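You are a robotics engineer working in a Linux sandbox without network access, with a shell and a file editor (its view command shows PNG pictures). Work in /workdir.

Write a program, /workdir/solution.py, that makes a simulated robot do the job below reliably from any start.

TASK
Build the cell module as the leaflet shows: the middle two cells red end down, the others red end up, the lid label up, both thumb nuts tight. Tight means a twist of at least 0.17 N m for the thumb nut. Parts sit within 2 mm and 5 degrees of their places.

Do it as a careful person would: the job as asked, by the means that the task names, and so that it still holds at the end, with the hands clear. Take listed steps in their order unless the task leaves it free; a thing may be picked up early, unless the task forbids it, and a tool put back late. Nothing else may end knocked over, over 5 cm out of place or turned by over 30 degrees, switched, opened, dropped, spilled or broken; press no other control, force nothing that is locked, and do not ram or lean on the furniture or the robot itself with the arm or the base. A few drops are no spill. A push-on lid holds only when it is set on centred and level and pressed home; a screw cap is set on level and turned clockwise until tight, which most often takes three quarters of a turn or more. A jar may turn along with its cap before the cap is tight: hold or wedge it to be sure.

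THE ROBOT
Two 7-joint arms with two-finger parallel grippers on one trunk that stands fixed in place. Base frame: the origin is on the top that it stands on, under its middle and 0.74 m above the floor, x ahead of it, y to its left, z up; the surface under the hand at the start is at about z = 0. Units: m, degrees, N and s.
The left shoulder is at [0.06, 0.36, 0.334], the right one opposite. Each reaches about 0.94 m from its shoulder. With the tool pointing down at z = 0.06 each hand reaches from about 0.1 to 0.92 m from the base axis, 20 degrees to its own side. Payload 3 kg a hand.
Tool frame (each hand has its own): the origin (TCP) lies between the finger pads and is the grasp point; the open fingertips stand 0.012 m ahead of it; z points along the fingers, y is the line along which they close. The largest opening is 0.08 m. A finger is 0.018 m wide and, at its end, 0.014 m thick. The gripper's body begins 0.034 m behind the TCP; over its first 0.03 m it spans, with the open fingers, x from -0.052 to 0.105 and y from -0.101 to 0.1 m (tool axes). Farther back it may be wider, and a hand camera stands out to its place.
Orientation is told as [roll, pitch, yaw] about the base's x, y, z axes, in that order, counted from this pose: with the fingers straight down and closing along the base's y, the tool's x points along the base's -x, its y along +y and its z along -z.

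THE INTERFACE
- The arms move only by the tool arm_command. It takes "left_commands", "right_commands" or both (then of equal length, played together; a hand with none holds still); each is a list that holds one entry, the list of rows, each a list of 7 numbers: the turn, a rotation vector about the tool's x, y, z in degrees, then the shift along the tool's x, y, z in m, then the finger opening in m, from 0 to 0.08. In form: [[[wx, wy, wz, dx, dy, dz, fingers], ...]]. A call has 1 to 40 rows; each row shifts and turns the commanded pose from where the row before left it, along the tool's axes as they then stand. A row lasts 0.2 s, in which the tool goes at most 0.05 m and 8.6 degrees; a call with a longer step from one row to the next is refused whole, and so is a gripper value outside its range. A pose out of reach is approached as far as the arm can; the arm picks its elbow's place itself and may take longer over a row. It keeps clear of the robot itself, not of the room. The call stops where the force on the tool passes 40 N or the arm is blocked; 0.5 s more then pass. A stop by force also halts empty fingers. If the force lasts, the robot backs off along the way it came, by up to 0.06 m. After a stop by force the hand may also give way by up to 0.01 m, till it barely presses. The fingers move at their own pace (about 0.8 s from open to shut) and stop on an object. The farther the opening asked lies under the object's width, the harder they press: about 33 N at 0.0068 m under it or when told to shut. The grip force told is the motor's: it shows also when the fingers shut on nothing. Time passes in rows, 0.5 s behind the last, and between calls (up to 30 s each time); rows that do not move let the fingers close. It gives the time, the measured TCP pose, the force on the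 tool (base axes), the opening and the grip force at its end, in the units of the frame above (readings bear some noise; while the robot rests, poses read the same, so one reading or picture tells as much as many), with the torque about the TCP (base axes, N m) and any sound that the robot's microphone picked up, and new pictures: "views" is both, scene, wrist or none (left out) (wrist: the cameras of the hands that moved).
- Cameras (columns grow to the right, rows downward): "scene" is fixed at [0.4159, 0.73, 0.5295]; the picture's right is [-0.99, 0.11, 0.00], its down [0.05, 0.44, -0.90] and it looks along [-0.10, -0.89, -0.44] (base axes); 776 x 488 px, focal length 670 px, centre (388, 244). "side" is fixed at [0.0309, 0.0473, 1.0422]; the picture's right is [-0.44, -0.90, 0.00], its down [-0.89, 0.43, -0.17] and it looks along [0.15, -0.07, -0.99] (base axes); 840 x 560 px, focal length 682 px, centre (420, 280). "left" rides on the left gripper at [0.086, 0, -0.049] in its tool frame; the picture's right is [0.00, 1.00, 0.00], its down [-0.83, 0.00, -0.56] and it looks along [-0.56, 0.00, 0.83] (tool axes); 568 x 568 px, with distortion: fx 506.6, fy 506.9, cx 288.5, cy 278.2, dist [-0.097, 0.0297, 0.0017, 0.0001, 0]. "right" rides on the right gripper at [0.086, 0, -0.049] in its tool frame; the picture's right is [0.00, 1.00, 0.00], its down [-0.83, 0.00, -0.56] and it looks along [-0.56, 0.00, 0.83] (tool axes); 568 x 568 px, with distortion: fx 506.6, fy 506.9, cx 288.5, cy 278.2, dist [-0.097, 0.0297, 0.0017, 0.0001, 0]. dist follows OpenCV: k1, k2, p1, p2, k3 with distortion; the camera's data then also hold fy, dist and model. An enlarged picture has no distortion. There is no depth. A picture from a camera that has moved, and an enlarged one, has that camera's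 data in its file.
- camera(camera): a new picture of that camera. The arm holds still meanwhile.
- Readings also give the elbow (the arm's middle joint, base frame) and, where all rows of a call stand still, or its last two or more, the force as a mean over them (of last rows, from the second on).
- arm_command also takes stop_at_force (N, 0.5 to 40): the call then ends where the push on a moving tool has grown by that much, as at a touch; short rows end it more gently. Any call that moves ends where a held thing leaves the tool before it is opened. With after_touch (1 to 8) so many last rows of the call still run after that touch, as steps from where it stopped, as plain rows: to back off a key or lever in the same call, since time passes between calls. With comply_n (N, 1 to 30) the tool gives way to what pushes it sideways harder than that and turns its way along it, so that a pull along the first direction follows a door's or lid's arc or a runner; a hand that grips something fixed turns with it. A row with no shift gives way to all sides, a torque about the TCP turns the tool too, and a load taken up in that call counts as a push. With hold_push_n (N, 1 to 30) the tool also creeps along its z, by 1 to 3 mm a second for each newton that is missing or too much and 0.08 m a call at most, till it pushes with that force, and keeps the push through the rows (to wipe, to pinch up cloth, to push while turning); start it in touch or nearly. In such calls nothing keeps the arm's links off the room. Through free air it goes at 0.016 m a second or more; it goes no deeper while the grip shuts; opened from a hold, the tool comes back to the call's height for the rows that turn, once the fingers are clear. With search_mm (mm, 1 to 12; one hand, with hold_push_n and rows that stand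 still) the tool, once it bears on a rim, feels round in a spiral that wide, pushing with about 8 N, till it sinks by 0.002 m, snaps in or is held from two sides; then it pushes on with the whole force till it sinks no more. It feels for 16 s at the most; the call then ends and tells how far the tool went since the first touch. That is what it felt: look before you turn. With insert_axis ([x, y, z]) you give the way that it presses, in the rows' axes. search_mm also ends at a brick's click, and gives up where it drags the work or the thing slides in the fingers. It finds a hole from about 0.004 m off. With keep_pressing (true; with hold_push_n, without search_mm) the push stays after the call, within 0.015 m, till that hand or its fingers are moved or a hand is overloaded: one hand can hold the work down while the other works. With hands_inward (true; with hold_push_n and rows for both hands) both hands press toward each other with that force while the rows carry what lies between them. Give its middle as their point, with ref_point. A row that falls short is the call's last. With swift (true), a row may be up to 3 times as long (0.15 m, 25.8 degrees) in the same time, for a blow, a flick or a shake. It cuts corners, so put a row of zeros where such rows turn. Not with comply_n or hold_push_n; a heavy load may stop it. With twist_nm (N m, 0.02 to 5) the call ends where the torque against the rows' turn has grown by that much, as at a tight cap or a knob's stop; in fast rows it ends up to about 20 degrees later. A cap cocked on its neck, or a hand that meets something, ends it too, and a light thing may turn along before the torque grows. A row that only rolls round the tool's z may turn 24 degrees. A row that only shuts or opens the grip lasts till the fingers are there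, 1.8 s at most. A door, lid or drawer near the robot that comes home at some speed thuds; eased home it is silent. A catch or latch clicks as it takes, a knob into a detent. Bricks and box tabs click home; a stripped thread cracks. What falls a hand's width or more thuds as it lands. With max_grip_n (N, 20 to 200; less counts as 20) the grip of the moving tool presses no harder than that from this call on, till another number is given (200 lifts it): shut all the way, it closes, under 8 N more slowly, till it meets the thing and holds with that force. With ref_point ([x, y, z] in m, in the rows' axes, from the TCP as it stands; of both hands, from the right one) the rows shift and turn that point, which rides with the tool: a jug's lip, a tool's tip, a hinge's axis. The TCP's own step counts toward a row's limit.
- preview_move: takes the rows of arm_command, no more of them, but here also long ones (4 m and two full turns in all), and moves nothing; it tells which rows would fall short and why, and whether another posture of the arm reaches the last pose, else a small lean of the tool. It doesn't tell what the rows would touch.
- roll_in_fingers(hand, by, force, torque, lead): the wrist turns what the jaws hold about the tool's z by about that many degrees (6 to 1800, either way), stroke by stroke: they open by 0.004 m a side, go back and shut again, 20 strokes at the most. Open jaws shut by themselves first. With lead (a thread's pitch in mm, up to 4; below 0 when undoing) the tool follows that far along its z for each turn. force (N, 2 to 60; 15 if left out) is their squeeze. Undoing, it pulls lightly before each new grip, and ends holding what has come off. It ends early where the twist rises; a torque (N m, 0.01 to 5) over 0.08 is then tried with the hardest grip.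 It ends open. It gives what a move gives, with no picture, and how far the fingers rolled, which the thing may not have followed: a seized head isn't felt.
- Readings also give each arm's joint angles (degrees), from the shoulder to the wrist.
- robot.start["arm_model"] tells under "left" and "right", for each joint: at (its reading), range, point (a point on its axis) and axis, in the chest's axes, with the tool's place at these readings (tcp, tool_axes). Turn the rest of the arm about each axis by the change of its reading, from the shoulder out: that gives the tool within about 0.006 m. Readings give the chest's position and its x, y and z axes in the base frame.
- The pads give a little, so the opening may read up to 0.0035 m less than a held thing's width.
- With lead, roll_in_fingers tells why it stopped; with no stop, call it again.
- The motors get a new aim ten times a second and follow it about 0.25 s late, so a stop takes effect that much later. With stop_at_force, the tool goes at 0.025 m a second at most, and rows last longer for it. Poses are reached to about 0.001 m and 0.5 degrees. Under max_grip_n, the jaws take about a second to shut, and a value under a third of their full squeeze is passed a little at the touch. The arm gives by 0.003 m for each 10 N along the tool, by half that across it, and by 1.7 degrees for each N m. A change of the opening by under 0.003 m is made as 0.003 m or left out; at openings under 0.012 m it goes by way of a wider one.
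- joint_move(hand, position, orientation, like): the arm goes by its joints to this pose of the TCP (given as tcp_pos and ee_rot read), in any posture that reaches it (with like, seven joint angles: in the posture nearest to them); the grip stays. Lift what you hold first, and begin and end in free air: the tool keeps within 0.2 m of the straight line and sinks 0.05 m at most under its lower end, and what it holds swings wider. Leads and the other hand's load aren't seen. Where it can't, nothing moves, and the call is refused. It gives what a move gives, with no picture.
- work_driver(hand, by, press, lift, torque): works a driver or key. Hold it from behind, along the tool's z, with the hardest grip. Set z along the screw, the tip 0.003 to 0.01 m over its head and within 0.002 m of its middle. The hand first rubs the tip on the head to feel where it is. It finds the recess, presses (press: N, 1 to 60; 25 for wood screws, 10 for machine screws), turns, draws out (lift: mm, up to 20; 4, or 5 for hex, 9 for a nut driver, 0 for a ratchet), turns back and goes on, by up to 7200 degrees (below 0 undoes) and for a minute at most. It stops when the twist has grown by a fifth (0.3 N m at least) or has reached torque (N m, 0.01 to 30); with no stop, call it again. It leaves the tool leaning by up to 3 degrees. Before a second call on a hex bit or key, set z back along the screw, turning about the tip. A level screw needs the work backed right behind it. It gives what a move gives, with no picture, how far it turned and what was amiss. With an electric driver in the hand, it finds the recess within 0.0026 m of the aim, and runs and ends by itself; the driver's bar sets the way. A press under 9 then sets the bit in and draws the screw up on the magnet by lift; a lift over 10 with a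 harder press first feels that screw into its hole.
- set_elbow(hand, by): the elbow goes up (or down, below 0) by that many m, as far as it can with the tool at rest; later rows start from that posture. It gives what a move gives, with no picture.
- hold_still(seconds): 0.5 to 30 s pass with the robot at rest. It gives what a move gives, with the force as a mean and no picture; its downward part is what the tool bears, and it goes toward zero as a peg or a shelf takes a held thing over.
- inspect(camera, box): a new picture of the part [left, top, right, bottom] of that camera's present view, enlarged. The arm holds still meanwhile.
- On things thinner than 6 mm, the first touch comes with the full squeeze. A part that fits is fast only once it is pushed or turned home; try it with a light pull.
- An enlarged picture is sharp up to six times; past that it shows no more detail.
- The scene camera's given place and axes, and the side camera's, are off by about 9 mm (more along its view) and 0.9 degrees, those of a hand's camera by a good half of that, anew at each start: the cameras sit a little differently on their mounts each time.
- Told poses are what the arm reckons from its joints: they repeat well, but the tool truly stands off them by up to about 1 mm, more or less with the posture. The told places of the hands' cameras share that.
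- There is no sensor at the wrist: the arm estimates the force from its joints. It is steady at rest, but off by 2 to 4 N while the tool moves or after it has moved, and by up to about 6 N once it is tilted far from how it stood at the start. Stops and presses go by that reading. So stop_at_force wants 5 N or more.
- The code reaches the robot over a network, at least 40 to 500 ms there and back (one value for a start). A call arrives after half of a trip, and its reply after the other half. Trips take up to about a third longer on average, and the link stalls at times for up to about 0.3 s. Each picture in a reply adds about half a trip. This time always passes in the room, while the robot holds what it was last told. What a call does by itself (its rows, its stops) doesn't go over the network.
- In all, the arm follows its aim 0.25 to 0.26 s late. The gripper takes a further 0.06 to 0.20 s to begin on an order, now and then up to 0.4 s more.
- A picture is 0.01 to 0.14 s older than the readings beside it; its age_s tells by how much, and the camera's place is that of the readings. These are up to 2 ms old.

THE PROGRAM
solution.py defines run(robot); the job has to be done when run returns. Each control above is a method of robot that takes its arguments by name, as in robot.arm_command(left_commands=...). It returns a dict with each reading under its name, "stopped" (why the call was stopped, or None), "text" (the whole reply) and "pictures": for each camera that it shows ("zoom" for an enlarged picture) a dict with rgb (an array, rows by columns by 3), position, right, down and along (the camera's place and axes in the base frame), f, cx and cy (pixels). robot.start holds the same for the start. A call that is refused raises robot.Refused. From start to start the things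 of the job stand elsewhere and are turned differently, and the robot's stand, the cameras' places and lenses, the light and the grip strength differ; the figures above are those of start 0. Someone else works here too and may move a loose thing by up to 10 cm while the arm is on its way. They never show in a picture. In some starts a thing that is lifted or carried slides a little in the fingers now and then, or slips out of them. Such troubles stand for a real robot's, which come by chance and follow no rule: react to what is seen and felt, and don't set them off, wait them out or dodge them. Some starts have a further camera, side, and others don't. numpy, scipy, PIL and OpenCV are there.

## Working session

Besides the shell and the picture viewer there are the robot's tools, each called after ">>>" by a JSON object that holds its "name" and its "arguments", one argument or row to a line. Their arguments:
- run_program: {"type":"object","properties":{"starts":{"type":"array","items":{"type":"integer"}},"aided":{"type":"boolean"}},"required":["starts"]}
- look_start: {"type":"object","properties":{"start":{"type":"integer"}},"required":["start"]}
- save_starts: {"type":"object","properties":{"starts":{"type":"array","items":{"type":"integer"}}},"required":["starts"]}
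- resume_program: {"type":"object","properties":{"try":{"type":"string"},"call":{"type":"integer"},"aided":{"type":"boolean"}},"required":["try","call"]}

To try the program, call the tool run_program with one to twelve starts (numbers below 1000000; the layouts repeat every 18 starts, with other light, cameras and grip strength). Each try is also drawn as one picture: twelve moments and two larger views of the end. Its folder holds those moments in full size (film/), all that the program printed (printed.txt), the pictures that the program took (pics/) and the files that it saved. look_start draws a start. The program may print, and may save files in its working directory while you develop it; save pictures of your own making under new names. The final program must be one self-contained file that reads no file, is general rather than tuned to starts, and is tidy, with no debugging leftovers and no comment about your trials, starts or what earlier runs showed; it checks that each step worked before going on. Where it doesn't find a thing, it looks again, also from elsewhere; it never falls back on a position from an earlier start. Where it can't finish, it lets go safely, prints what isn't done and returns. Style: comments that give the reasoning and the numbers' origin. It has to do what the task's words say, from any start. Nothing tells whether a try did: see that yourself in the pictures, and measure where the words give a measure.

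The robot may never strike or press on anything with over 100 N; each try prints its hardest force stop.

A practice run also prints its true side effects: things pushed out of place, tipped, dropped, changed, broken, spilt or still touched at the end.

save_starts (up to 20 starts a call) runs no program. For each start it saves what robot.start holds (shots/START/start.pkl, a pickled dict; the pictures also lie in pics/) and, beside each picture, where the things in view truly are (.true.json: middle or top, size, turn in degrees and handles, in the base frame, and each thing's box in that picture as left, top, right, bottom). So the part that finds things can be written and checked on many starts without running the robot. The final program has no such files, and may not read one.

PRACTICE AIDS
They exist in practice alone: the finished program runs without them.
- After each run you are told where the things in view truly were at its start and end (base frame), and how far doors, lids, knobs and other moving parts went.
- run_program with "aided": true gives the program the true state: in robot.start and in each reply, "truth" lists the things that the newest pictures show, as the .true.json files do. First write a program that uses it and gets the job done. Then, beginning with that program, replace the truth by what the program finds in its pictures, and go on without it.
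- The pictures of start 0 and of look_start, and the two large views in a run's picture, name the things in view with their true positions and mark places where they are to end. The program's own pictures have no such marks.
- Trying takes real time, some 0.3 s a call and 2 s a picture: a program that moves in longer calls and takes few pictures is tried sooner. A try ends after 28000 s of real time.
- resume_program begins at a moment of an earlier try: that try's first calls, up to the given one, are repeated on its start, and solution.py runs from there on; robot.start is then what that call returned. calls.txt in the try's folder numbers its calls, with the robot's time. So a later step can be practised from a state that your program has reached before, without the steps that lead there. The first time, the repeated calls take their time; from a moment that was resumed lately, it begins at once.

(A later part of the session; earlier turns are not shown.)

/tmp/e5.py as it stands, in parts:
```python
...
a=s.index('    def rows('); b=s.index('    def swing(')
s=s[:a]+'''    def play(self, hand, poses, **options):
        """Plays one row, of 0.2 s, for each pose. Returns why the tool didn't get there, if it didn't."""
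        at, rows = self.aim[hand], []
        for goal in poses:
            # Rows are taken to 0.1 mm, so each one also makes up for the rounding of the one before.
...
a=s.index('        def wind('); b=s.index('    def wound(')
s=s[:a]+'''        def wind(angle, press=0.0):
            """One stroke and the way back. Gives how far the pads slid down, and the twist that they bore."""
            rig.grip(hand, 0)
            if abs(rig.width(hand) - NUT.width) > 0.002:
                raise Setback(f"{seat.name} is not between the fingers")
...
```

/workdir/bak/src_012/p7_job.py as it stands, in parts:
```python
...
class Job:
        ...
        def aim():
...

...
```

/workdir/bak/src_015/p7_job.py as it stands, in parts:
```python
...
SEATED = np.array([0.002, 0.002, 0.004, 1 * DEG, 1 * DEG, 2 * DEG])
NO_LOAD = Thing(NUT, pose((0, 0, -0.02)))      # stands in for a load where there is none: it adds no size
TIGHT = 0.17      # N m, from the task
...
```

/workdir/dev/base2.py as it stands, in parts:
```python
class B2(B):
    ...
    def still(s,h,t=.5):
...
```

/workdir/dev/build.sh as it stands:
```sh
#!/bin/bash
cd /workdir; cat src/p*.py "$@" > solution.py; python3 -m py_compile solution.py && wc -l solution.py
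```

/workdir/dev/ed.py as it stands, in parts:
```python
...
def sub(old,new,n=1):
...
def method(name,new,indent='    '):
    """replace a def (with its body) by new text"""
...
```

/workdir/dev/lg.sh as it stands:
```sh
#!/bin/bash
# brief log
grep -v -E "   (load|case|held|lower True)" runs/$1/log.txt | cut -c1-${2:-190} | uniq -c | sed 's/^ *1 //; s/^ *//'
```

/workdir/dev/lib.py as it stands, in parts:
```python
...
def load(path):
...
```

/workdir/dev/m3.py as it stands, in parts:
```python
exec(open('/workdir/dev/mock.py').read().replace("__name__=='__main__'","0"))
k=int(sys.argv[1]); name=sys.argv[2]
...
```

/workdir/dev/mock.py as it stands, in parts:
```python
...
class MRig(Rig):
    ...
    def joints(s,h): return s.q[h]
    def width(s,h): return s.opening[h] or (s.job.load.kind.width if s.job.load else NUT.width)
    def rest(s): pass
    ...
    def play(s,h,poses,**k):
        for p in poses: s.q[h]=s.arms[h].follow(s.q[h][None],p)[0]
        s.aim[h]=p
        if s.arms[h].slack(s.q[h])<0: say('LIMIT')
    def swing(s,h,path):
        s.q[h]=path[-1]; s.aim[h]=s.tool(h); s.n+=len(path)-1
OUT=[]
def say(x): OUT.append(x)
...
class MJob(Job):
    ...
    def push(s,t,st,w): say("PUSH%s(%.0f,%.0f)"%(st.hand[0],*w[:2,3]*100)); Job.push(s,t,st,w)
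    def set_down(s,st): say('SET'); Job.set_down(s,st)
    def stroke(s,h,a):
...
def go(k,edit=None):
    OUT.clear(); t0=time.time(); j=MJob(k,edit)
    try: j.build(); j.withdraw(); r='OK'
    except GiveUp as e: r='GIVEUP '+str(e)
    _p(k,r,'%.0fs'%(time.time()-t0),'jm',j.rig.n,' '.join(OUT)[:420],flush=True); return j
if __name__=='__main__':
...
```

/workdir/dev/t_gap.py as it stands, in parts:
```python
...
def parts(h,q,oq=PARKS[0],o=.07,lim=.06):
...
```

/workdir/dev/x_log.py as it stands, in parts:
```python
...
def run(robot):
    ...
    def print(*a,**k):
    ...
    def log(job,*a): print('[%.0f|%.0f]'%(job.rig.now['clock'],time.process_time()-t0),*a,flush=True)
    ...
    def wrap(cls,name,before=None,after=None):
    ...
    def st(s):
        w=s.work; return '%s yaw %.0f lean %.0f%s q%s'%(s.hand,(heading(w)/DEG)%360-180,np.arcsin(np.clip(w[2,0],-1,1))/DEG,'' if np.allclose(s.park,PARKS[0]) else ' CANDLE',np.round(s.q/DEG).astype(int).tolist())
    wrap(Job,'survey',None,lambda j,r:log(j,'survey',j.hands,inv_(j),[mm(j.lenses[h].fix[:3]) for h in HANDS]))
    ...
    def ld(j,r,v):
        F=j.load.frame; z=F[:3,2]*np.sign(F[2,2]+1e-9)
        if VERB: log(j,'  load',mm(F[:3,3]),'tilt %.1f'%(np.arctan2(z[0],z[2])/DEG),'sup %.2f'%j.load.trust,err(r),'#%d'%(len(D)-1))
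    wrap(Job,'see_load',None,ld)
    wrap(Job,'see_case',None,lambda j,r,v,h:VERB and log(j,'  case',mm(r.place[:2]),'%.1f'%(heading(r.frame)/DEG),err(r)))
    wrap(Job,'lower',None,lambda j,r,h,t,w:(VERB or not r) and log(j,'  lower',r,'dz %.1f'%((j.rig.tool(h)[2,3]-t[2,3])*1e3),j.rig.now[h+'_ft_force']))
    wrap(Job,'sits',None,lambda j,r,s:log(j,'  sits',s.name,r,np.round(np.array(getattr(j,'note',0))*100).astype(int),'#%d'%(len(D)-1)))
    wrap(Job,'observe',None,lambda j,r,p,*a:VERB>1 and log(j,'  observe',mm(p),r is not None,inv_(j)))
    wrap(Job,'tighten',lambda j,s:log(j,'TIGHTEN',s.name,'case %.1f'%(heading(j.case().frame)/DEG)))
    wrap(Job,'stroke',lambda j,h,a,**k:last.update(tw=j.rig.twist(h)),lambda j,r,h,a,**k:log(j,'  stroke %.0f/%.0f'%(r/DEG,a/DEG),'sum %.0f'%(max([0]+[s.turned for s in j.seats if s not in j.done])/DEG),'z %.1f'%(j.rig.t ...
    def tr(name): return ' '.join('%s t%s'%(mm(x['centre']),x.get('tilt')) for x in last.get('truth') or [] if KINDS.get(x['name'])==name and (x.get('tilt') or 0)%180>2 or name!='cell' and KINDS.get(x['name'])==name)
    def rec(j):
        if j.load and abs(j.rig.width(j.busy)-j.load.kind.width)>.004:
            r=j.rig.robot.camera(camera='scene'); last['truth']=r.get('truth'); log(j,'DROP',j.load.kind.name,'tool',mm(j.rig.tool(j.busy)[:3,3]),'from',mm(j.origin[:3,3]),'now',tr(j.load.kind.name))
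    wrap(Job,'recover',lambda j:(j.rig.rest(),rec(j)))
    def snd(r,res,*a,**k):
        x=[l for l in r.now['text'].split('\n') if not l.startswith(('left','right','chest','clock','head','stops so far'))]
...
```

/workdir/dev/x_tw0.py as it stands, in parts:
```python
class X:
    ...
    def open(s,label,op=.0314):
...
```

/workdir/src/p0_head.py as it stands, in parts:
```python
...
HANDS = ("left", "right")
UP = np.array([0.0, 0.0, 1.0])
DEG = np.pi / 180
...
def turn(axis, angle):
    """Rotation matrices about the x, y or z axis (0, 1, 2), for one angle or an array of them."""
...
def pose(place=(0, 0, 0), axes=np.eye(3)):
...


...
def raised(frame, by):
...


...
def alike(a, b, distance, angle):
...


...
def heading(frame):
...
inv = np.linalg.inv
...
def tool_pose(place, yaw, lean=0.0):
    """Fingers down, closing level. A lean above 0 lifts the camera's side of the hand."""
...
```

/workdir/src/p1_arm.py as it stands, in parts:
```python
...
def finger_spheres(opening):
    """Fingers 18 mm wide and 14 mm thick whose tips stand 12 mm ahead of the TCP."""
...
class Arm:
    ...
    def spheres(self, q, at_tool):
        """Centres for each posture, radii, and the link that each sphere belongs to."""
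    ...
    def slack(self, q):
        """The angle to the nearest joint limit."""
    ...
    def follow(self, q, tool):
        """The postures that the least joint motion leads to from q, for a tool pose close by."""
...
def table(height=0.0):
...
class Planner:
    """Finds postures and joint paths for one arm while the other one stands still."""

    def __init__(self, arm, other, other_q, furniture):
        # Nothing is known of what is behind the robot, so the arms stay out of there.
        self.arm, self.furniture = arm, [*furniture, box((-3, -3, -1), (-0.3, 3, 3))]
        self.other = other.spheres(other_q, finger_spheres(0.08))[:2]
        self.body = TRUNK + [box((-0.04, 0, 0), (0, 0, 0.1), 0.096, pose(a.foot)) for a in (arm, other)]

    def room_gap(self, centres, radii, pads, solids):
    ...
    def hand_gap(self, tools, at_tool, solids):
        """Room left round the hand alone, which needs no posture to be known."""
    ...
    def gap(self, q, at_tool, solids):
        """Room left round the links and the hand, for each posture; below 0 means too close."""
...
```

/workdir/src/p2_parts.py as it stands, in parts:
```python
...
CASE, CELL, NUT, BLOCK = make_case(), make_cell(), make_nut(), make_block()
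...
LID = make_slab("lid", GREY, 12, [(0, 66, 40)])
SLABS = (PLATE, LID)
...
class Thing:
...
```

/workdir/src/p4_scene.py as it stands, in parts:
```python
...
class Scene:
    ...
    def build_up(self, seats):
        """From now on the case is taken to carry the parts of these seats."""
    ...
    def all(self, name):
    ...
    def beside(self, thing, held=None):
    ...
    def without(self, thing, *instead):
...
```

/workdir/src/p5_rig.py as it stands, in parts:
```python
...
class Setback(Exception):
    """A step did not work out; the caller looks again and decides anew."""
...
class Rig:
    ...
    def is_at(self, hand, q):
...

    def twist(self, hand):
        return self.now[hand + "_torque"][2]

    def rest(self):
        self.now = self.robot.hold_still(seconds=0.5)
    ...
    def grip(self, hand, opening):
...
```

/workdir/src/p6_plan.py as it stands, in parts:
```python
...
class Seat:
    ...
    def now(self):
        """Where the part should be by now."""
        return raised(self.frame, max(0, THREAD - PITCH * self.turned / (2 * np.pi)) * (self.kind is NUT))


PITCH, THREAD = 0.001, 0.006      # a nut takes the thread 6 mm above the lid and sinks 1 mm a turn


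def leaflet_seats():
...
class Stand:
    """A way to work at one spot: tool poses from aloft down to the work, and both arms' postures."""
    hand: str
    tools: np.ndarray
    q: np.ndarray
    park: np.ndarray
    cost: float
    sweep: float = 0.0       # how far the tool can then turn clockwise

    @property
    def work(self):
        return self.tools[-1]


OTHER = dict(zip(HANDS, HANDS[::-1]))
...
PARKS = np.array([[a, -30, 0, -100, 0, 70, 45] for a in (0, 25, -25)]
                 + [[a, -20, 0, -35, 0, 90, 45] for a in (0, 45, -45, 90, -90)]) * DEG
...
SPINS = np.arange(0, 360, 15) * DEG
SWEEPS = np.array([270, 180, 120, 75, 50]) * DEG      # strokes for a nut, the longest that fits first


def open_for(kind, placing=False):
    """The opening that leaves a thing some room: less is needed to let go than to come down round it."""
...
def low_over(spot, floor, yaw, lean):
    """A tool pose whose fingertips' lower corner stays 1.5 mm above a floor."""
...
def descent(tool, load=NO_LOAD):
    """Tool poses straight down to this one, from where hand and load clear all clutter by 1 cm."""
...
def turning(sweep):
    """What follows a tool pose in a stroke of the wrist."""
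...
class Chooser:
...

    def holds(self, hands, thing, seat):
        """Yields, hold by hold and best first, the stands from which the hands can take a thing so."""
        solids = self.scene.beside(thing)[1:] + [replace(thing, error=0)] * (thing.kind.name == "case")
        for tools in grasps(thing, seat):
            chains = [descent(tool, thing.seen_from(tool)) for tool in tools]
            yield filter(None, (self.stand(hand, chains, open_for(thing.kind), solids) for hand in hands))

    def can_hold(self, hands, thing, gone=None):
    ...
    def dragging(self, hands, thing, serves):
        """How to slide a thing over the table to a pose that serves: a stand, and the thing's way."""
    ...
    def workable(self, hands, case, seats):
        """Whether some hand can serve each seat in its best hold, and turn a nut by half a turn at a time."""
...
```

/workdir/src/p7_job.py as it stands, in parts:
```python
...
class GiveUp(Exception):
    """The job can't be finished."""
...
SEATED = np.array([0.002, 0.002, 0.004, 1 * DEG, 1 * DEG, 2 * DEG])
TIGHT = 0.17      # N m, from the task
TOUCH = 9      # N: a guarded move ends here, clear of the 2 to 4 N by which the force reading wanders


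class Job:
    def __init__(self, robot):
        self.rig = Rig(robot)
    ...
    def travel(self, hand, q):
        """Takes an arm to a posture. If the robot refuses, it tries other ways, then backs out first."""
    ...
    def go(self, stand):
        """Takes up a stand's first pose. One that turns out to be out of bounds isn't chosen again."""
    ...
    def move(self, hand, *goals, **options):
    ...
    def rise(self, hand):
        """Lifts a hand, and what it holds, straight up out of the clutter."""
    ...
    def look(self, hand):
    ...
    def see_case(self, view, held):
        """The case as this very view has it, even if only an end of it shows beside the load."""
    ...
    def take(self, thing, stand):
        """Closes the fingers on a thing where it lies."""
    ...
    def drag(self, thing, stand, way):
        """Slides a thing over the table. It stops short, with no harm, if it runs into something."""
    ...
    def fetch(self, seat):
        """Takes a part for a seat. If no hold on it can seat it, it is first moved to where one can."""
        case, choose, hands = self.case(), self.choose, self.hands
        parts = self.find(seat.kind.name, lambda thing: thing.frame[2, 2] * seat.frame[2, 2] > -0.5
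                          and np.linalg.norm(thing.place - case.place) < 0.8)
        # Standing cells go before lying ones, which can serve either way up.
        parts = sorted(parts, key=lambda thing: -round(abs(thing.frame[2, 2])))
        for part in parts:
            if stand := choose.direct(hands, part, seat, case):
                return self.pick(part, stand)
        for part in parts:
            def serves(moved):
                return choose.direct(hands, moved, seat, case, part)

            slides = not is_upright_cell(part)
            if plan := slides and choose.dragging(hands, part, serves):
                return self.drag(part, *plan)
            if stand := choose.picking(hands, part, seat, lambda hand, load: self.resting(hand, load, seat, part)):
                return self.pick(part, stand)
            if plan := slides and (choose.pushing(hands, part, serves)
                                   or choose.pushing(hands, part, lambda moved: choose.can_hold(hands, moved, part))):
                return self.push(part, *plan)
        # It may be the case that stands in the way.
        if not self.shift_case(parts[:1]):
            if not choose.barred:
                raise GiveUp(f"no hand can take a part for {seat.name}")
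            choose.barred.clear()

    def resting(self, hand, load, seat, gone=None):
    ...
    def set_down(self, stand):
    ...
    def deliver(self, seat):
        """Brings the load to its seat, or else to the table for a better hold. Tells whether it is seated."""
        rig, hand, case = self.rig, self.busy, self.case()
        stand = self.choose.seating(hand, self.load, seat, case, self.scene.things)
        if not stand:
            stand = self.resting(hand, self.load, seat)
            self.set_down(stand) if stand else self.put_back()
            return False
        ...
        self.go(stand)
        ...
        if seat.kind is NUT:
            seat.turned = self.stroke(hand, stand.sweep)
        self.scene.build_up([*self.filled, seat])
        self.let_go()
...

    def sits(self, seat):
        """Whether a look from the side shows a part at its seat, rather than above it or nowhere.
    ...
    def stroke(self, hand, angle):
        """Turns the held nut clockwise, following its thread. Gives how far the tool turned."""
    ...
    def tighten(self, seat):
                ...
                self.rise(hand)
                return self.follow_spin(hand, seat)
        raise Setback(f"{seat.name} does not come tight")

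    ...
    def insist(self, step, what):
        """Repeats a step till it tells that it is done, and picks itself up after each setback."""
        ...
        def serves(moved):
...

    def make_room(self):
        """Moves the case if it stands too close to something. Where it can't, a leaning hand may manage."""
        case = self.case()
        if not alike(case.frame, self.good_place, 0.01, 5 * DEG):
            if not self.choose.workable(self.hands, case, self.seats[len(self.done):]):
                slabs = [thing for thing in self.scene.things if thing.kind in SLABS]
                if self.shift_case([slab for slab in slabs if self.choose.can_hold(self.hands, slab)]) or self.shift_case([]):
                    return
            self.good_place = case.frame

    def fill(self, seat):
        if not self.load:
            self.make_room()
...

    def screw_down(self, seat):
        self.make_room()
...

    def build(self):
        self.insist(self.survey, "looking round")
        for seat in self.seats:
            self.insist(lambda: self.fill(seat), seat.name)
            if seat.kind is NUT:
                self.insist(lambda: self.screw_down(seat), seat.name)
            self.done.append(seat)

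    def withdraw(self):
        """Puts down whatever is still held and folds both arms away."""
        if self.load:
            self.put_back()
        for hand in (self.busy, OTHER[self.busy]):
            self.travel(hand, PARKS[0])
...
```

```bash
cd /workdir && cat > /tmp/e1.py <<'E'
exec(open('/workdir/dev/ed.py').read())
sub('''    """Finds postures and joint paths for one arm while the other one stands still."""''',
    '''    """Finds postures and joint paths for one arm while the other one keeps to one posture or a few."""''')
sub('''        self.other = other.spheres(other_q, finger_spheres(0.08))[:2]
''','''        centres, radii, _ = other.spheres(np.atleast_2d(other_q), finger_spheres(0.08))
        self.other = centres.reshape(-1, 3), np.tile(radii, len(centres))
''')
sub('''    cost: float
    sweep: float = 0.0       # how far the tool can then turn clockwise
''','''    opening: float
    cost: float
    sweep: float = 0.0       # how far the tool can then turn clockwise
''')
sub('''SWEEPS = np.array([270, 180, 120, 75, 50]) * DEG      # strokes for a nut, the longest that fits first
''','''SWEEPS = np.array([270, 180, 120, 75, 48]) * DEG      # strokes for a nut, the longest that fits first
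''')
sub('''NO_LOAD = Thing(''','''def over_nut(case, seat, yaw):
    """The fingertips stay 5.5 mm above the lid, and have 7.5 mm of the nut's wheel when that is down."""
    return tool_pose((case.frame @ seat.frame)[:3, 3] + UP * 0.0175, yaw)


NO_LOAD = Thing(''')
method('stand','''
    def parks(self, hand, spot):
        """Postures for the other arm while a hand works at a spot; the one that it is in comes first."""
        other = OTHER[hand]
        crowded = np.linalg.norm((spot - self.rig.arms[other].foot)[:2]) < 0.35
        parked = [k for k, park in enumerate(PARKS) if self.rig.is_at(other, park)]
        for k in dict.fromkeys([*parked, *range(len(PARKS) if crowded else 1)]):
            if not k or self.planner(other, PARKS[0]).gap(PARKS[k, None], finger_spheres(0.08), [])[0] > 0.01:
                yield PARKS[k]

    def stand(self, hand, chains, opening, solids, then=None, hasty=False, parks=None):
        """The best of some descents that the arm can make, or None. With hasty, any that will do.

        then gives the tool poses that must be able to follow a descent's last one.
        """
        fingers, solids = finger_spheres(opening), [table(), *solids]
        barred = [stand.work for stand in self.barred if stand.hand == hand]
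        chains = [chain for chain in chains if not any(alike(chain[-1], work, 0.01, 20 * DEG) for work in barred)]
        for park in (parks or self.parks(hand, chains[0][-1, :3, 3])) if chains else []:
            planner, found = self.planner(hand, park), []
            for chain in chains:
                tools = np.concatenate([chain, then(chain[-1])]) if then else chain
                if planner.hand_gap(tools, fingers, solids).min() < 0:
                    continue
                posture = planner.posture(tools, fingers, solids, self.rig.joints(hand))
                if posture:
                    room = planner.hand_gap(tools, fingers, solids[1:]).min()
                    cost = posture[0] + 2 * max(0, 1 - room / 0.012) + 0.5 * (park != PARKS[0]).any()
                    found.append(Stand(hand, chain, posture[1], park, opening, cost))
                    if hasty:
                        break
            if found:
                return min(found, key=lambda stand: stand.cost)
        return None
''')
sub('''    def holds(self, hands, thing, seat):''','''    def winding(self, hands, case, seat, yaws, sweep):
        """The stands, best first, from which a hand can turn a started nut by a sweep."""
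        chains, solids = [descent(over_nut(case, seat, yaw)) for yaw in yaws], self.scene.beside(case)[1:]
        stands = (self.stand(hand, chains, open_for(NUT, True), solids, turning(sweep)) for hand in hands)
        return sorted((replace(stand, sweep=sweep) for stand in stands if stand), key=lambda stand: stand.cost)

    def twisting(self, hands, case, seat):
        """Stands for a hand that twists a nut and for the other one, which holds the case's far end.

        The first closes across the case, with its narrow side to the second. That one leans well away,
        with its camera up or down, and takes the slabs by their sides or else the other nut.
        """
        far = case.frame @ pose(-seat.frame[:3, 3] * (1, 1, 0))
        away, solids = heading(far) + np.pi * (seat.frame[0, 3] > 0), [*self.scene.beside(case)[1:], replace(case, error=0)]
        for askew in np.array([0, 25, -25]) * DEG:
            for turner in self.winding(hands, case, seat, [away + askew + SWEEPS[-1] / 2], SWEEPS[-1]):
                arm, postures = self.rig.arms[turner.hand], [turner.q[None]]
                for tool in (turner.work, *turning(turner.sweep)(turner.work)):
                    postures.append(arm.follow(postures[-1], tool))
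                for kind, floor, asides in ((LID, 0.0735, [0]), (NUT, 0.0935, np.arange(-60, 61, 20) * DEG)):
                    chains = [descent(low_over(far[:3, 3], floor, away + aside + np.pi * (lean < 0), lean))
                              for aside in asides for lean in np.array([55, 65, 75, -35, -45, -55]) * DEG]
                    if holder := self.stand(OTHER[turner.hand], chains, open_for(kind), solids,
                                            parks=[np.vstack(postures[1:])]):
                        return turner, holder
        return None

    def holds(self, hands, thing, seat):''')
method('tighten','''
    def straddle(self, stand, seat):
        """Brings the open fingers down round a started nut. Gives how far the case stood off the plan."""
        hand = self.busy = stand.hand
        self.rig.grip(hand, stand.opening)
        self.go(stand)
        start = over_nut(self.see_case(*self.look(hand)), seat, heading(stand.work) + np.pi)
        if not alike(start, stand.work, 0.012, 8 * DEG):
            raise Setback("the case has shifted")
        self.move(hand, descent(start)[0])
        self.move(hand, start, stop_at_force=TOUCH)
        return start

    def wind(self, stand, seat, start, angle, **options):
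        """One stroke, and the way back with open fingers. Tells whether a twist ended it."""
        rig, hand = self.rig, stand.hand
        rig.grip(hand, 0)
        if abs(rig.width(hand) - NUT.width) > 0.002:
            raise Setback(f"{seat.name} is not between the fingers")
        turned, fault = rig.roll(hand, angle, PITCH * angle / (2 * np.pi), **options)
        seat.turned += turned
        rig.grip(hand, stand.opening)
        self.move(hand, start @ pose(axes=turn(2, turned)))
        if rig.roll(hand, -turned)[1]:
            raise Setback("the hand could not turn back")
        return "twist" in (fault or "")

    def run_down(self, seat):
        """Spins a started nut down in long strokes, till shortly before it meets the lid."""
        self.make_room()
        case = self.case()
        stands = (stand for sweep in SWEEPS for stand in self.choose.winding(self.hands, case, seat, SPINS, sweep))
        if not (stand := next(stands, None)):
            raise GiveUp(f"no hand has room to turn {seat.name}")
        start = self.straddle(stand, seat)
        while (angle := min(stand.sweep, DOWN - 30 * DEG - seat.turned)) > 10 * DEG:
            self.wind(stand, seat, start, angle)
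        self.rise(stand.hand)
        if not self.sits(seat):
            raise Setback("the nut is not down")
        return True

    @contextlib.contextmanager
    def holding_case(self, stand, shift):
        """Has the idle hand hold the case for a while, and then go back to where it was."""
        rig, hand = self.rig, stand.hand
        park, tools = rig.joints(hand), descent(shift @ stand.work)
        try:
            rig.grip(hand, stand.opening)
            self.travel(hand, stand.q)
            self.move(hand, tools[0])
            self.move(hand, tools[-1], stop_at_force=TOUCH)
            rig.grip(hand, 0)
            if rig.width(hand) < stand.opening - 0.02:
                raise Setback("the second hand missed the case")
            yield
        except Setback:
            self.choose.barred.append(stand)
            raise
        finally:
            rig.grip(hand, stand.opening)
            self.rise(hand)
            self.travel(hand, park)

    def tighten(self, seat):
        """Twists a nut in short strokes. The case would spin along at about 0.18 N m, so it is held."""
        choose, case = self.choose, self.case()
        if not (stands := choose.twisting(self.hands, case, seat)):
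            loose = [other for other in self.seats if other not in self.done]
            if not any(self.shift_case(lambda moved: all(choose.twisting(self.hands, moved, nut) for nut in nuts))
                       for nuts in (loose, [seat])):
                self.unbar(f"there is no room for both hands at {seat.name}")
            return False
        (turner, holder), planned, borne = stands, case.frame, 0
        start = self.straddle(turner, seat)
        with self.holding_case(holder, case.frame @ inv(planned)):
            # The twist asked for goes up step by step, till it is ample or the pads slip round.
            for twist, strokes in TWISTS:
                if not any(self.wind(turner, seat, start, turner.sweep, step=8 * DEG, twist_nm=twist)
                           for _ in range(strokes)):
                    break
                borne = twist
        self.rise(turner.hand)
        self.borne = borne
        if borne < TIGHT + TWIST_NOISE:
            raise Setback(f"{seat.name} does not come tight")
        return True
''')
import re
for name in ('stroke','follow_spin','wound','screw_down'):
    method(name,'@@@')
s=open('/workdir/src/p7_job.py').read().replace('@@@\n\n',''); open('/workdir/src/p7_job.py','w').write(s)
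method('roll','''
    def roll(self, hand, angle, feed=0.0, step=23 * DEG, **options):
        """Turns the tool about its z and feeds it along that; such rows may turn by 24 degrees.

        Gives how far it turned, and why it stopped short, if it did.
        """
        before, shares = self.aim[hand], np.linspace(0, 1, int(abs(angle) / step - 1e-6) + 2)[1:]
        if fault := self.play(hand, before @ pose(np.outer(shares, UP * feed), turn(2, shares * angle)), **options):
            angle = (heading(before) - heading(self.tool(hand)) - angle / 2 + np.pi) % (2 * np.pi) - np.pi + angle / 2
        return angle, fault
''')
sub('''            seat.turned = self.stroke(hand, stand.sweep)
''','''            seat.turned = rig.roll(hand, stand.sweep, PITCH * stand.sweep / (2 * np.pi))[0]
''')
sub('''    def twist(self, hand):
        return self.now[hand + "_torque"][2]

''','')
sub('''TIGHT = 0.17      # N m, from the task
''','''TIGHT = 0.17      # N m, from the task
TWIST_NOISE = 0.03      # N m: by so much the felt twist tends to pass the true one within a stroke
# Twists in N m, and how many strokes each may take. The first is reached where the nut meets the lid,
# which is up to three turns away if it took the thread late; the third proves it tight.
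TWISTS = [(0.12, 24), (0.16, 8), (TIGHT + TWIST_NOISE, 10), (0.25, 4), (0.25, 4)]
''')
sub('''        return raised(self.frame, max(0, THREAD - PITCH * self.turned / (2 * np.pi)) * (self.kind is NUT))
''','''        return raised(self.frame, THREAD * max(0, 1 - self.turned / DOWN) * (self.kind is NUT))
''')
sub('''sinks 1 mm a turn
''','''sinks 1 mm a turn
DOWN = 2 * np.pi * THREAD / PITCH
''')
method('shift_case','''
    def unbar(self, reason):
        """With no way left, those that failed once get another chance."""
        if not self.choose.barred:
            raise GiveUp(reason)
        self.choose.barred.clear()

    def shift_case(self, serves):
        """Drags the case to a place that serves. Tells whether it did."""
        case = self.case()

        def serves_there(moved):
            with self.scene.without(case, moved):
                return serves(moved)

        if plan := self.choose.dragging(self.hands, case, serves_there):
            self.drag(case, *plan)
        return bool(plan)

    def suits(self, case, parts=()):
        """Whether the hands can do the rest of the work on the case, and can take some parts beside it."""
        return (all(self.choose.can_hold(self.hands, part) for part in parts)
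                and self.choose.workable(self.hands, case, self.seats[len(self.done):]))
''')
method('make_room','''
    def make_room(self):
        """Moves the case if it stands too close to something. Where it can't, a leaning hand may manage."""
        case = self.case()
        if not alike(case.frame, self.good_place, 0.01, 5 * DEG):
            if not self.suits(case):
                slabs = [thing for thing in self.scene.things
                         if thing.kind in SLABS and self.choose.can_hold(self.hands, thing)]
                if self.shift_case(lambda moved: self.suits(moved, slabs)) or self.shift_case(self.suits):
                    return
            self.good_place = case.frame
''')
sub('''        if not self.shift_case(parts[:1]):
            if not choose.barred:
                raise GiveUp(f"no hand can take a part for {seat.name}")
            choose.barred.clear()
''','''        if not self.shift_case(lambda moved: self.suits(moved, parts[:1])):
            self.unbar(f"no hand can take a part for {seat.name}")
''')
method('build','''
    def build(self):
        self.insist(self.survey, "looking round")
        for seat in self.seats:
            self.insist(lambda: self.fill(seat), seat.name)
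            if seat.kind is NUT:
                self.insist(lambda: self.run_down(seat), seat.name)
            else:
                self.done.append(seat)
        for seat in self.seats[len(self.done):]:
            self.insist(lambda: self.tighten(seat), seat.name)
            self.done.append(seat)
''')
E
python3 /tmp/e1.py && sed -i 's/    def twist(s,h).*//; /def follow_spin/d; /def stroke(s,h,a):/,+2d' dev/mock.py && python3 - <<'E'
s=open('/workdir/dev/mock.py').read()
s=s.replace("        if s.arms[h].slack(s.q[h])<0: say('LIMIT')\n","        if s.arms[h].slack(s.q[h])<0: say('LIMIT')\n        if 'twist_nm' in k: return 'twist'\n")
s=s.replace("def width(s,h): return s.opening[h] or (s.job.load.kind.width if s.job.load else NUT.width)","def width(s,h): return s.opening[h] or (.054 if h!=s.job.busy else s.job.load.kind.width if s.job.load else NUT.width)")
s=s.replace("    def set_down(s,st)","    def holding_case(s,st,sh): say('HOLD%s/%.0f/%.0f'%(st.hand[0],st.opening*1e3,np.arcsin(st.work[2,0])/DEG)); return Job.holding_case(s,st,sh)\n    def set_down(s,st)")
s=s.replace("' '.join(OUT)[:420]","' '.join(OUT)[-int(sys.argv[2]) if sys.argv[2:] and sys.argv[2].isdigit() else -420:]")
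open('/workdir/dev/mock.py','w').write(s)
E
(python3 dev/mock.py "range(0,18,2)" 110 > /tmp/a.txt 2>&1 & python3 dev/mock.py "range(1,18,2)" 110 > /tmp/b.txt 2>&1; wait); cat /tmp/a.txt /tmp/b.txt
```

```text
0 OK 21s jm 57  r:U DRAG(14,5,30) l:plate/-10@-27 l:plate l:lid l:nut l:nut HOLDl/70/-45 x x DRAG(9,-3,60) l:case HOLDr/70/75
2 OK 22s jm 51 e r:D r:D r:U r:U r:U r:U r:plate r:lid r:nut r:nut DRAG(9,-18,60) r:case/10 HOLDl/70/-35 x X X x HOLDr/70/-45
4 GIVEUP there is no room for both hands at nut 1 23s jm 41 r:D l:D r:U r:U r:U l:U l:plate l:lid l:nut l:nut x
6 OK 16s jm 65 e/30@28 x l:plate l:lid r:nut DRAG(5,6,0) l:nut/30 r:nut HOLDr/70/-35 x x DRAG(4,-4,0) l:case HOLDl/70/-45 x x
8 GIVEUP there is no room for both hands at nut 2 37s jm 50 -20 r:U r:U r:U r:plate/50@19 X x X x l:lid l:nut DRAG(-1,0,0) l:nut/30 l:nut HOLDl/70/-55 DRAG(-2,3,0) l:case
10 OK 150s jm 81  X X X X X X X X <nut 2: no free way was found; trying again> DRAG(3,-6,0) l:case HOLDl/70/-45 X X x X X X X x
12 OK 17s jm 52  r:case r:D r:D l:U/60 r:U r:U r:U l:plate l:lid l:nut r:nut HOLDr/70/-45 DRAG(2,-3,60) l:case HOLDr/40/55 x x
14 OK 37s jm 56  X X X X X X X X <nut 2: no free way was found; trying again> DRAG(0,-0,60) l:case HOLDr/40/55 X X X X X x X x
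16 OK 11s jm 62 r:D r:D r:U r:U r:U r:U l:plate r:lid r:nut r:nut DRAG(14,-8,0) l:case HOLDl/70/65 x x HOLDr/40/65 x x
1 OK 13s jm 55 (noblock) r:D r:D l:U/50 r:U r:U r:U l:plate l:lid r:nut l:nut HOLDl/70/75 DRAG(3,0,60) l:case HOLDr/70/-55
3 OK 10s jm 50 r:D r:D r:U r:U r:U r:U l:plate l:lid l:nut l:nut HOLDr/70/-35 x x HOLDl/70/-35 x x
5 OK 12s jm 54 r:D r:D r:U r:U r:U r:U l:plate l:lid l:nut r:nut HOLDr/70/-55 DRAG(6,-1,0) l:case HOLDl/70/-45 x x
7 GIVEUP there is no room for both hands at nut 2 28s jm 49 DRAG(11,-1,0) l:plate/-10@-45 l:plate DRAG(9,1,0) r:lid/40 l:lid l:nut DRAG(2,-2,0) l:nut/20 l:nut HOLDr/70/75
9 OK 18s jm 51 r:D r:D r:U r:U r:U r:U l:plate@-15 r:lid r:nut r:nut DRAG(21,-11,0) r:case HOLDr/70/-55 HOLDl/40/-35 x x
11 OK 20s jm 57 D r:U l:U l:U r:U PUSHl(-7,6) l:plate@-15 l:lid l:nut l:nut DRAG(13,-6,0) l:case HOLDl/40/-35 x x HOLDr/70/-45
13 OK 12s jm 50 l:D l:D r:U r:U l:U l:U l:plate l:lid@-15 l:nut l:nut HOLDr/40/65 DRAG(7,3,0) l:case HOLDl/40/-35 x x
15 OK 14s jm 67 (6,1,0) r:L r:L/-20 x x r:plate r:lid@-15 r:nut r:nut DRAG(14,-11,0) r:case x HOLDl/70/-45 x x HOLDr/40/65 x x
17 GIVEUP there is no room for both hands at nut 1 26s jm 39 0 r:U/30 r:U/10 r:U r:U/20 DRAG(4,-8,0) r:plate/30@18 r:plate/20@-5 r:lid/10 r:nut DRAG(2,-4,0) r:nut/10 r:nut
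```

```bash
cd /workdir && python3 - <<'E'
s=open('/workdir/dev/x_log.py').read()
import re
s=re.sub(r"    wrap\(Job,'wound'.*\n","",s)
s=re.sub(r"    wrap\(Job,'stroke'.*\n","""    def rel(j):
        r=j.rig.robot.camera(camera=j.busy); T=r.get('truth') or []; c=[t for t in T if t['name']=='cell case' or t['name']=='module lid']
        return 'case %s rel %s'%(c and (c[0]['yaw'],c[0]['centre'][:2]),[(c[0]['yaw']-t['yaw'])%180 for t in T if c and t['name']=='thumb nut' and t['centre'][2]>.09])
    last['rel']=rel
    wrap(Job,'wind',None,lambda j,r,st,seat,start,a,**k:k and log(j,'  wind',k['twist_nm'],r,'sum %.0f'%(seat.turned/DEG),rel(j) if REL else ''))
    wrap(Job,'straddle',None,lambda j,r,s,seat:log(j,'STRADDLE',seat.name,st(s),'sweep %.0f'%(s.sweep/DEG),rel(j)))
    wrap(Job,'holding_case',lambda j,s,sh:log(j,'HOLD',st(s),s.opening,'cost %.1f'%s.cost))
""",s)
s=s.replace("""wrap(Job,'tighten',lambda j,s:log(j,'TIGHTEN',s.name,'case %.1f'%(heading(j.case().frame)/DEG)))""","""wrap(Job,'tighten',lambda j,s:log(j,'TIGHTEN',s.name,'case %.1f'%(heading(j.case().frame)/DEG)),lambda j,r,s:r and log(j,'  tight',j.borne,rel(j)))""")
s=s.replace("'' if np.allclose(s.park,PARKS[0])","'' if np.allclose(s.park,PARKS[0]) or s.park.ndim>1")
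s=s.replace("VERB=1","VERB=1\nREL=0")
open('/workdir/dev/x_log.py','w').write(s)
E
cat > dev/x_h1.py <<'E'
REL=1
def build(self):
    rig=self.rig; rig.opening['right']=.0314; self.rise('right')
    self.filled=self.seats[:9]; self.done=self.seats[:8]; self.seats.pop(); self.seats[8].turned=DOWN-80*DEG
    self.scene.build_up(self.filled); self.scene.bearing=-86*DEG
    self.insist(self.survey,'survey')
    self.insist(lambda:self.tighten(self.seats[8]),'nut')
    self.done.append(self.seats[8])
Job.build=build
TWISTS=[(0.12,6),(0.16,6),(0.2,6),(0.25,6),(0.25,4)]
E
dev/build.sh dev/x_log.py dev/x_h1.py
```

```text
2264 solution.py
```

>>> {"name": "resume_program", "arguments": {
  "try": "016_start24",
  "call": 461,
  "aided": true
}}

```text
start 24: the program ran to its end; ended at 1026 s after 0 calls; force stops 0; side effects: none; picture: runs/021_start24/film.png
truly, at the start (base frame, m): cell case middle [0.245, 0.081, 0.051], turned -86.0 degrees; battery cell middle [0.033, 0.161, 0.035], turned 161.0 degrees; battery cell middle [0.228, 0.259, 0.041], turned -92.0 degrees; battery cell middle [0.28, 0.307, 0.041], turned -92.0 degrees; battery cell middle [0.227, 0.209, 0.041], turned -92.0 degrees; battery cell middle [0.278, 0.257, 0.041], turned -92.0 degrees; battery cell middle [0.329, 0.057, 0.035], turned -39.0 degrees; contact plate middle [0.117, -0.201, 0.004], turned 147.0 degrees; module lid middle [0.297, -0.116, 0.006], turned -131.0 degrees; thumb nut middle [0.317, 0.131, 0.007], turned -9.0 degrees; thumb nut middle [0.387, -0.013, 0.007], turned 101.0 degrees; leaflet middle [0.519, -0.081, 0.133], turned -89.0 degrees; cell block middle [0.253, 0.258, 0.012], turned -92.0 degrees
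truly, at the end (base frame, m): cell case middle [0.244, 0.081, 0.051], turned -86.0 degrees; battery cell middle [0.259, 0.057, 0.039], turned 8.0 degrees; battery cell middle [0.255, 0.107, 0.039], turned -133.0 degrees; battery cell middle [0.257, 0.082, 0.039], turned -132.0 degrees; contact plate middle [0.245, 0.081, 0.078], turned 95.0 degrees; module lid middle [0.244, 0.081, 0.088], turned -85.0 degrees; thumb nut middle [0.241, 0.13, 0.1], turned -42.0 degrees; thumb nut middle [0.387, -0.013, 0.007], turned 101.0 degrees; cell block middle [0.253, 0.257, 0.012], turned -92.0 degrees; leaflet middle [0.519, -0.081, 0.133], turned -89.0 degrees
CRASH ry: _run(robot)
         ~~~~^^^^^^^
  File "solution.py", line 2165, in run
    job = Job(robot)
  File "solution.py", line 1552, in __init__
    self.lenses = {hand: Lens(robot.start["pictures"][hand]) for hand in HANDS}
                              ~~~~~~~~~~~~~~~~~~~~~~~^^^^^^
KeyError: 'left'
```

```bash
cd /workdir && dev/lg.sh 021_start24 170
```

```text
CRASH ry: _run(robot)
~~~~^^^^^^^
File "solution.py", line 2165, in run
job = Job(robot)
File "solution.py", line 1552, in __init__
self.lenses = {hand: Lens(robot.start["pictures"][hand]) for hand in HANDS}
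~~~~~~~~~~~~~~~~~~~~~~~^^^^^^
KeyError: 'left'

Traceback (most recent call last):
File "solution.py", line 2249, in run
try: _run(robot)
~~~~^^^^^^^
File "solution.py", line 2165, in run
job = Job(robot)
File "solution.py", line 1552, in __init__
self.lenses = {hand: Lens(robot.start["pictures"][hand]) for hand in HANDS}
~~~~~~~~~~~~~~~~~~~~~~~^^^^^^
KeyError: 'left'
```

```bash
cd /workdir && python3 - <<'E'
import pickle,json
st=pickle.load(open('shots/6/start.pkl','rb'))
m=json.loads(json.dumps(st['arm_model'],default=lambda a:a.tolist()))
open('dev/x_res.py','w').write('''
_run2=run
def run(robot):
    if 'arm_model' not in robot.start:
        robot.start['arm_model']=%r
        robot.start['pictures']={h:robot.camera(camera=h)['pictures'][h] for h in HANDS}
    _run2(robot)
'''%m)
print(m['left']['point'][0],[pickle.load(open(f'shots/{k}/start.pkl','rb'))['arm_model']['left']['point'][0] for k in (0,1,2)])
E
dev/build.sh dev/x_log.py dev/x_res.py dev/x_h1.py
```

```text
[0.06, 0.36, 0.0] [[0.06, 0.36, 0.0], [0.06, 0.36, 0.0], [0.06, 0.36, 0.0]]
2271 solution.py
```

>>> {"name": "resume_program", "arguments": {
  "try": "016_start24",
  "call": 461,
  "aided": true
}}

```text
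start 24: the program ran to its end; ended at 1026 s after 0 calls; force stops 0; side effects: none; picture: runs/022_start24/film.png
truly, at the start (base frame, m): cell case middle [0.245, 0.081, 0.051], turned -86.0 degrees; battery cell middle [0.033, 0.161, 0.035], turned 161.0 degrees; battery cell middle [0.228, 0.259, 0.041], turned -92.0 degrees; battery cell middle [0.28, 0.307, 0.041], turned -92.0 degrees; battery cell middle [0.227, 0.209, 0.041], turned -92.0 degrees; battery cell middle [0.278, 0.257, 0.041], turned -92.0 degrees; battery cell middle [0.329, 0.057, 0.035], turned -39.0 degrees; contact plate middle [0.117, -0.201, 0.004], turned 147.0 degrees; module lid middle [0.297, -0.116, 0.006], turned -131.0 degrees; thumb nut middle [0.317, 0.131, 0.007], turned -9.0 degrees; thumb nut middle [0.387, -0.013, 0.007], turned 101.0 degrees; leaflet middle [0.519, -0.081, 0.133], turned -89.0 degrees; cell block middle [0.253, 0.258, 0.012], turned -92.0 degrees
truly, at the end (base frame, m): cell case middle [0.244, 0.081, 0.051], turned -86.0 degrees; battery cell middle [0.259, 0.057, 0.039], turned 8.0 degrees; battery cell middle [0.255, 0.107, 0.039], turned -133.0 degrees; battery cell middle [0.257, 0.082, 0.039], turned -132.0 degrees; contact plate middle [0.245, 0.081, 0.078], turned 95.0 degrees; module lid middle [0.244, 0.081, 0.088], turned -85.0 degrees; thumb nut middle [0.241, 0.13, 0.1], turned -42.0 degrees; thumb nut middle [0.387, -0.013, 0.007], turned 101.0 degrees; cell block middle [0.253, 0.257, 0.012], turned -92.0 degrees; leaflet middle [0.519, -0.081, 0.133], turned -89.0 degrees
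CRASH ry: _run(robot)
         ~~~~^^^^^^^
  File "solution.py", line 2165, in run
    job = Job(robot)
  File "solution.py", line 1552, in __init__
    self.lenses = {hand: Lens(robot.start["pictures"][hand]) for hand in HANDS}
                              ~~~~~~~~~~~~~~~~~~~~~~~^^^^^^
KeyError: 'left'
```

```bash
cd /workdir && dev/lg.sh 022_start24 170
```

```text
CRASH ry: _run(robot)
~~~~^^^^^^^
File "solution.py", line 2165, in run
job = Job(robot)
File "solution.py", line 1552, in __init__
self.lenses = {hand: Lens(robot.start["pictures"][hand]) for hand in HANDS}
~~~~~~~~~~~~~~~~~~~~~~~^^^^^^
KeyError: 'left'

Traceback (most recent call last):
File "solution.py", line 2249, in run
try: _run(robot)
~~~~^^^^^^^
File "solution.py", line 2165, in run
job = Job(robot)
File "solution.py", line 1552, in __init__
self.lenses = {hand: Lens(robot.start["pictures"][hand]) for hand in HANDS}
~~~~~~~~~~~~~~~~~~~~~~~^^^^^^
KeyError: 'left'
```

```bash
cd /workdir && cat > dev/x_res.py <<'E'

_run2=run
def run(robot):
    if 'left' not in robot.start['pictures']:
        robot.start['pictures']={h:robot.camera(camera=h)['pictures'][h] for h in HANDS}
    _run2(robot)
E
dev/build.sh dev/x_log.py dev/x_res.py dev/x_h1.py
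```

```text
2270 solution.py
```

>>> {"name": "resume_program", "arguments": {
  "try": "016_start24",
  "call": 461,
  "aided": true
}}

```text
start 24: the program ran to its end; ended at 1963 s after 796 calls; force stops 0; side effects: none; picture: runs/023_start24/film.png
truly, at the start (base frame, m): cell case middle [0.245, 0.081, 0.051], turned -86.0 degrees; battery cell middle [0.033, 0.161, 0.035], turned 161.0 degrees; battery cell middle [0.228, 0.259, 0.041], turned -92.0 degrees; battery cell middle [0.28, 0.307, 0.041], turned -92.0 degrees; battery cell middle [0.227, 0.209, 0.041], turned -92.0 degrees; battery cell middle [0.278, 0.257, 0.041], turned -92.0 degrees; battery cell middle [0.329, 0.057, 0.035], turned -39.0 degrees; contact plate middle [0.117, -0.201, 0.004], turned 147.0 degrees; module lid middle [0.297, -0.116, 0.006], turned -131.0 degrees; thumb nut middle [0.317, 0.131, 0.007], turned -9.0 degrees; thumb nut middle [0.387, -0.013, 0.007], turned 101.0 degrees; leaflet middle [0.519, -0.081, 0.133], turned -89.0 degrees; cell block middle [0.253, 0.258, 0.012], turned -92.0 degrees
truly, at the end (base frame, m): cell case middle [0.243, 0.08, 0.051], turned -85.0 degrees; battery cell middle [0.253, 0.106, 0.039], turned -133.0 degrees; battery cell middle [0.231, 0.079, 0.039], turned -101.0 degrees; battery cell middle [0.233, 0.054, 0.039], turned -132.0 degrees; battery cell middle [0.229, 0.104, 0.039], turned -154.0 degrees; contact plate middle [0.243, 0.08, 0.078], turned 95.0 degrees; module lid middle [0.243, 0.08, 0.088], turned -85.0 degrees; thumb nut middle [0.239, 0.129, 0.1], turned 58.0 degrees; thumb nut middle [0.387, -0.013, 0.007], turned 101.0 degrees
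Giving up: nut failed again and again.
Not done: nut 1.
```

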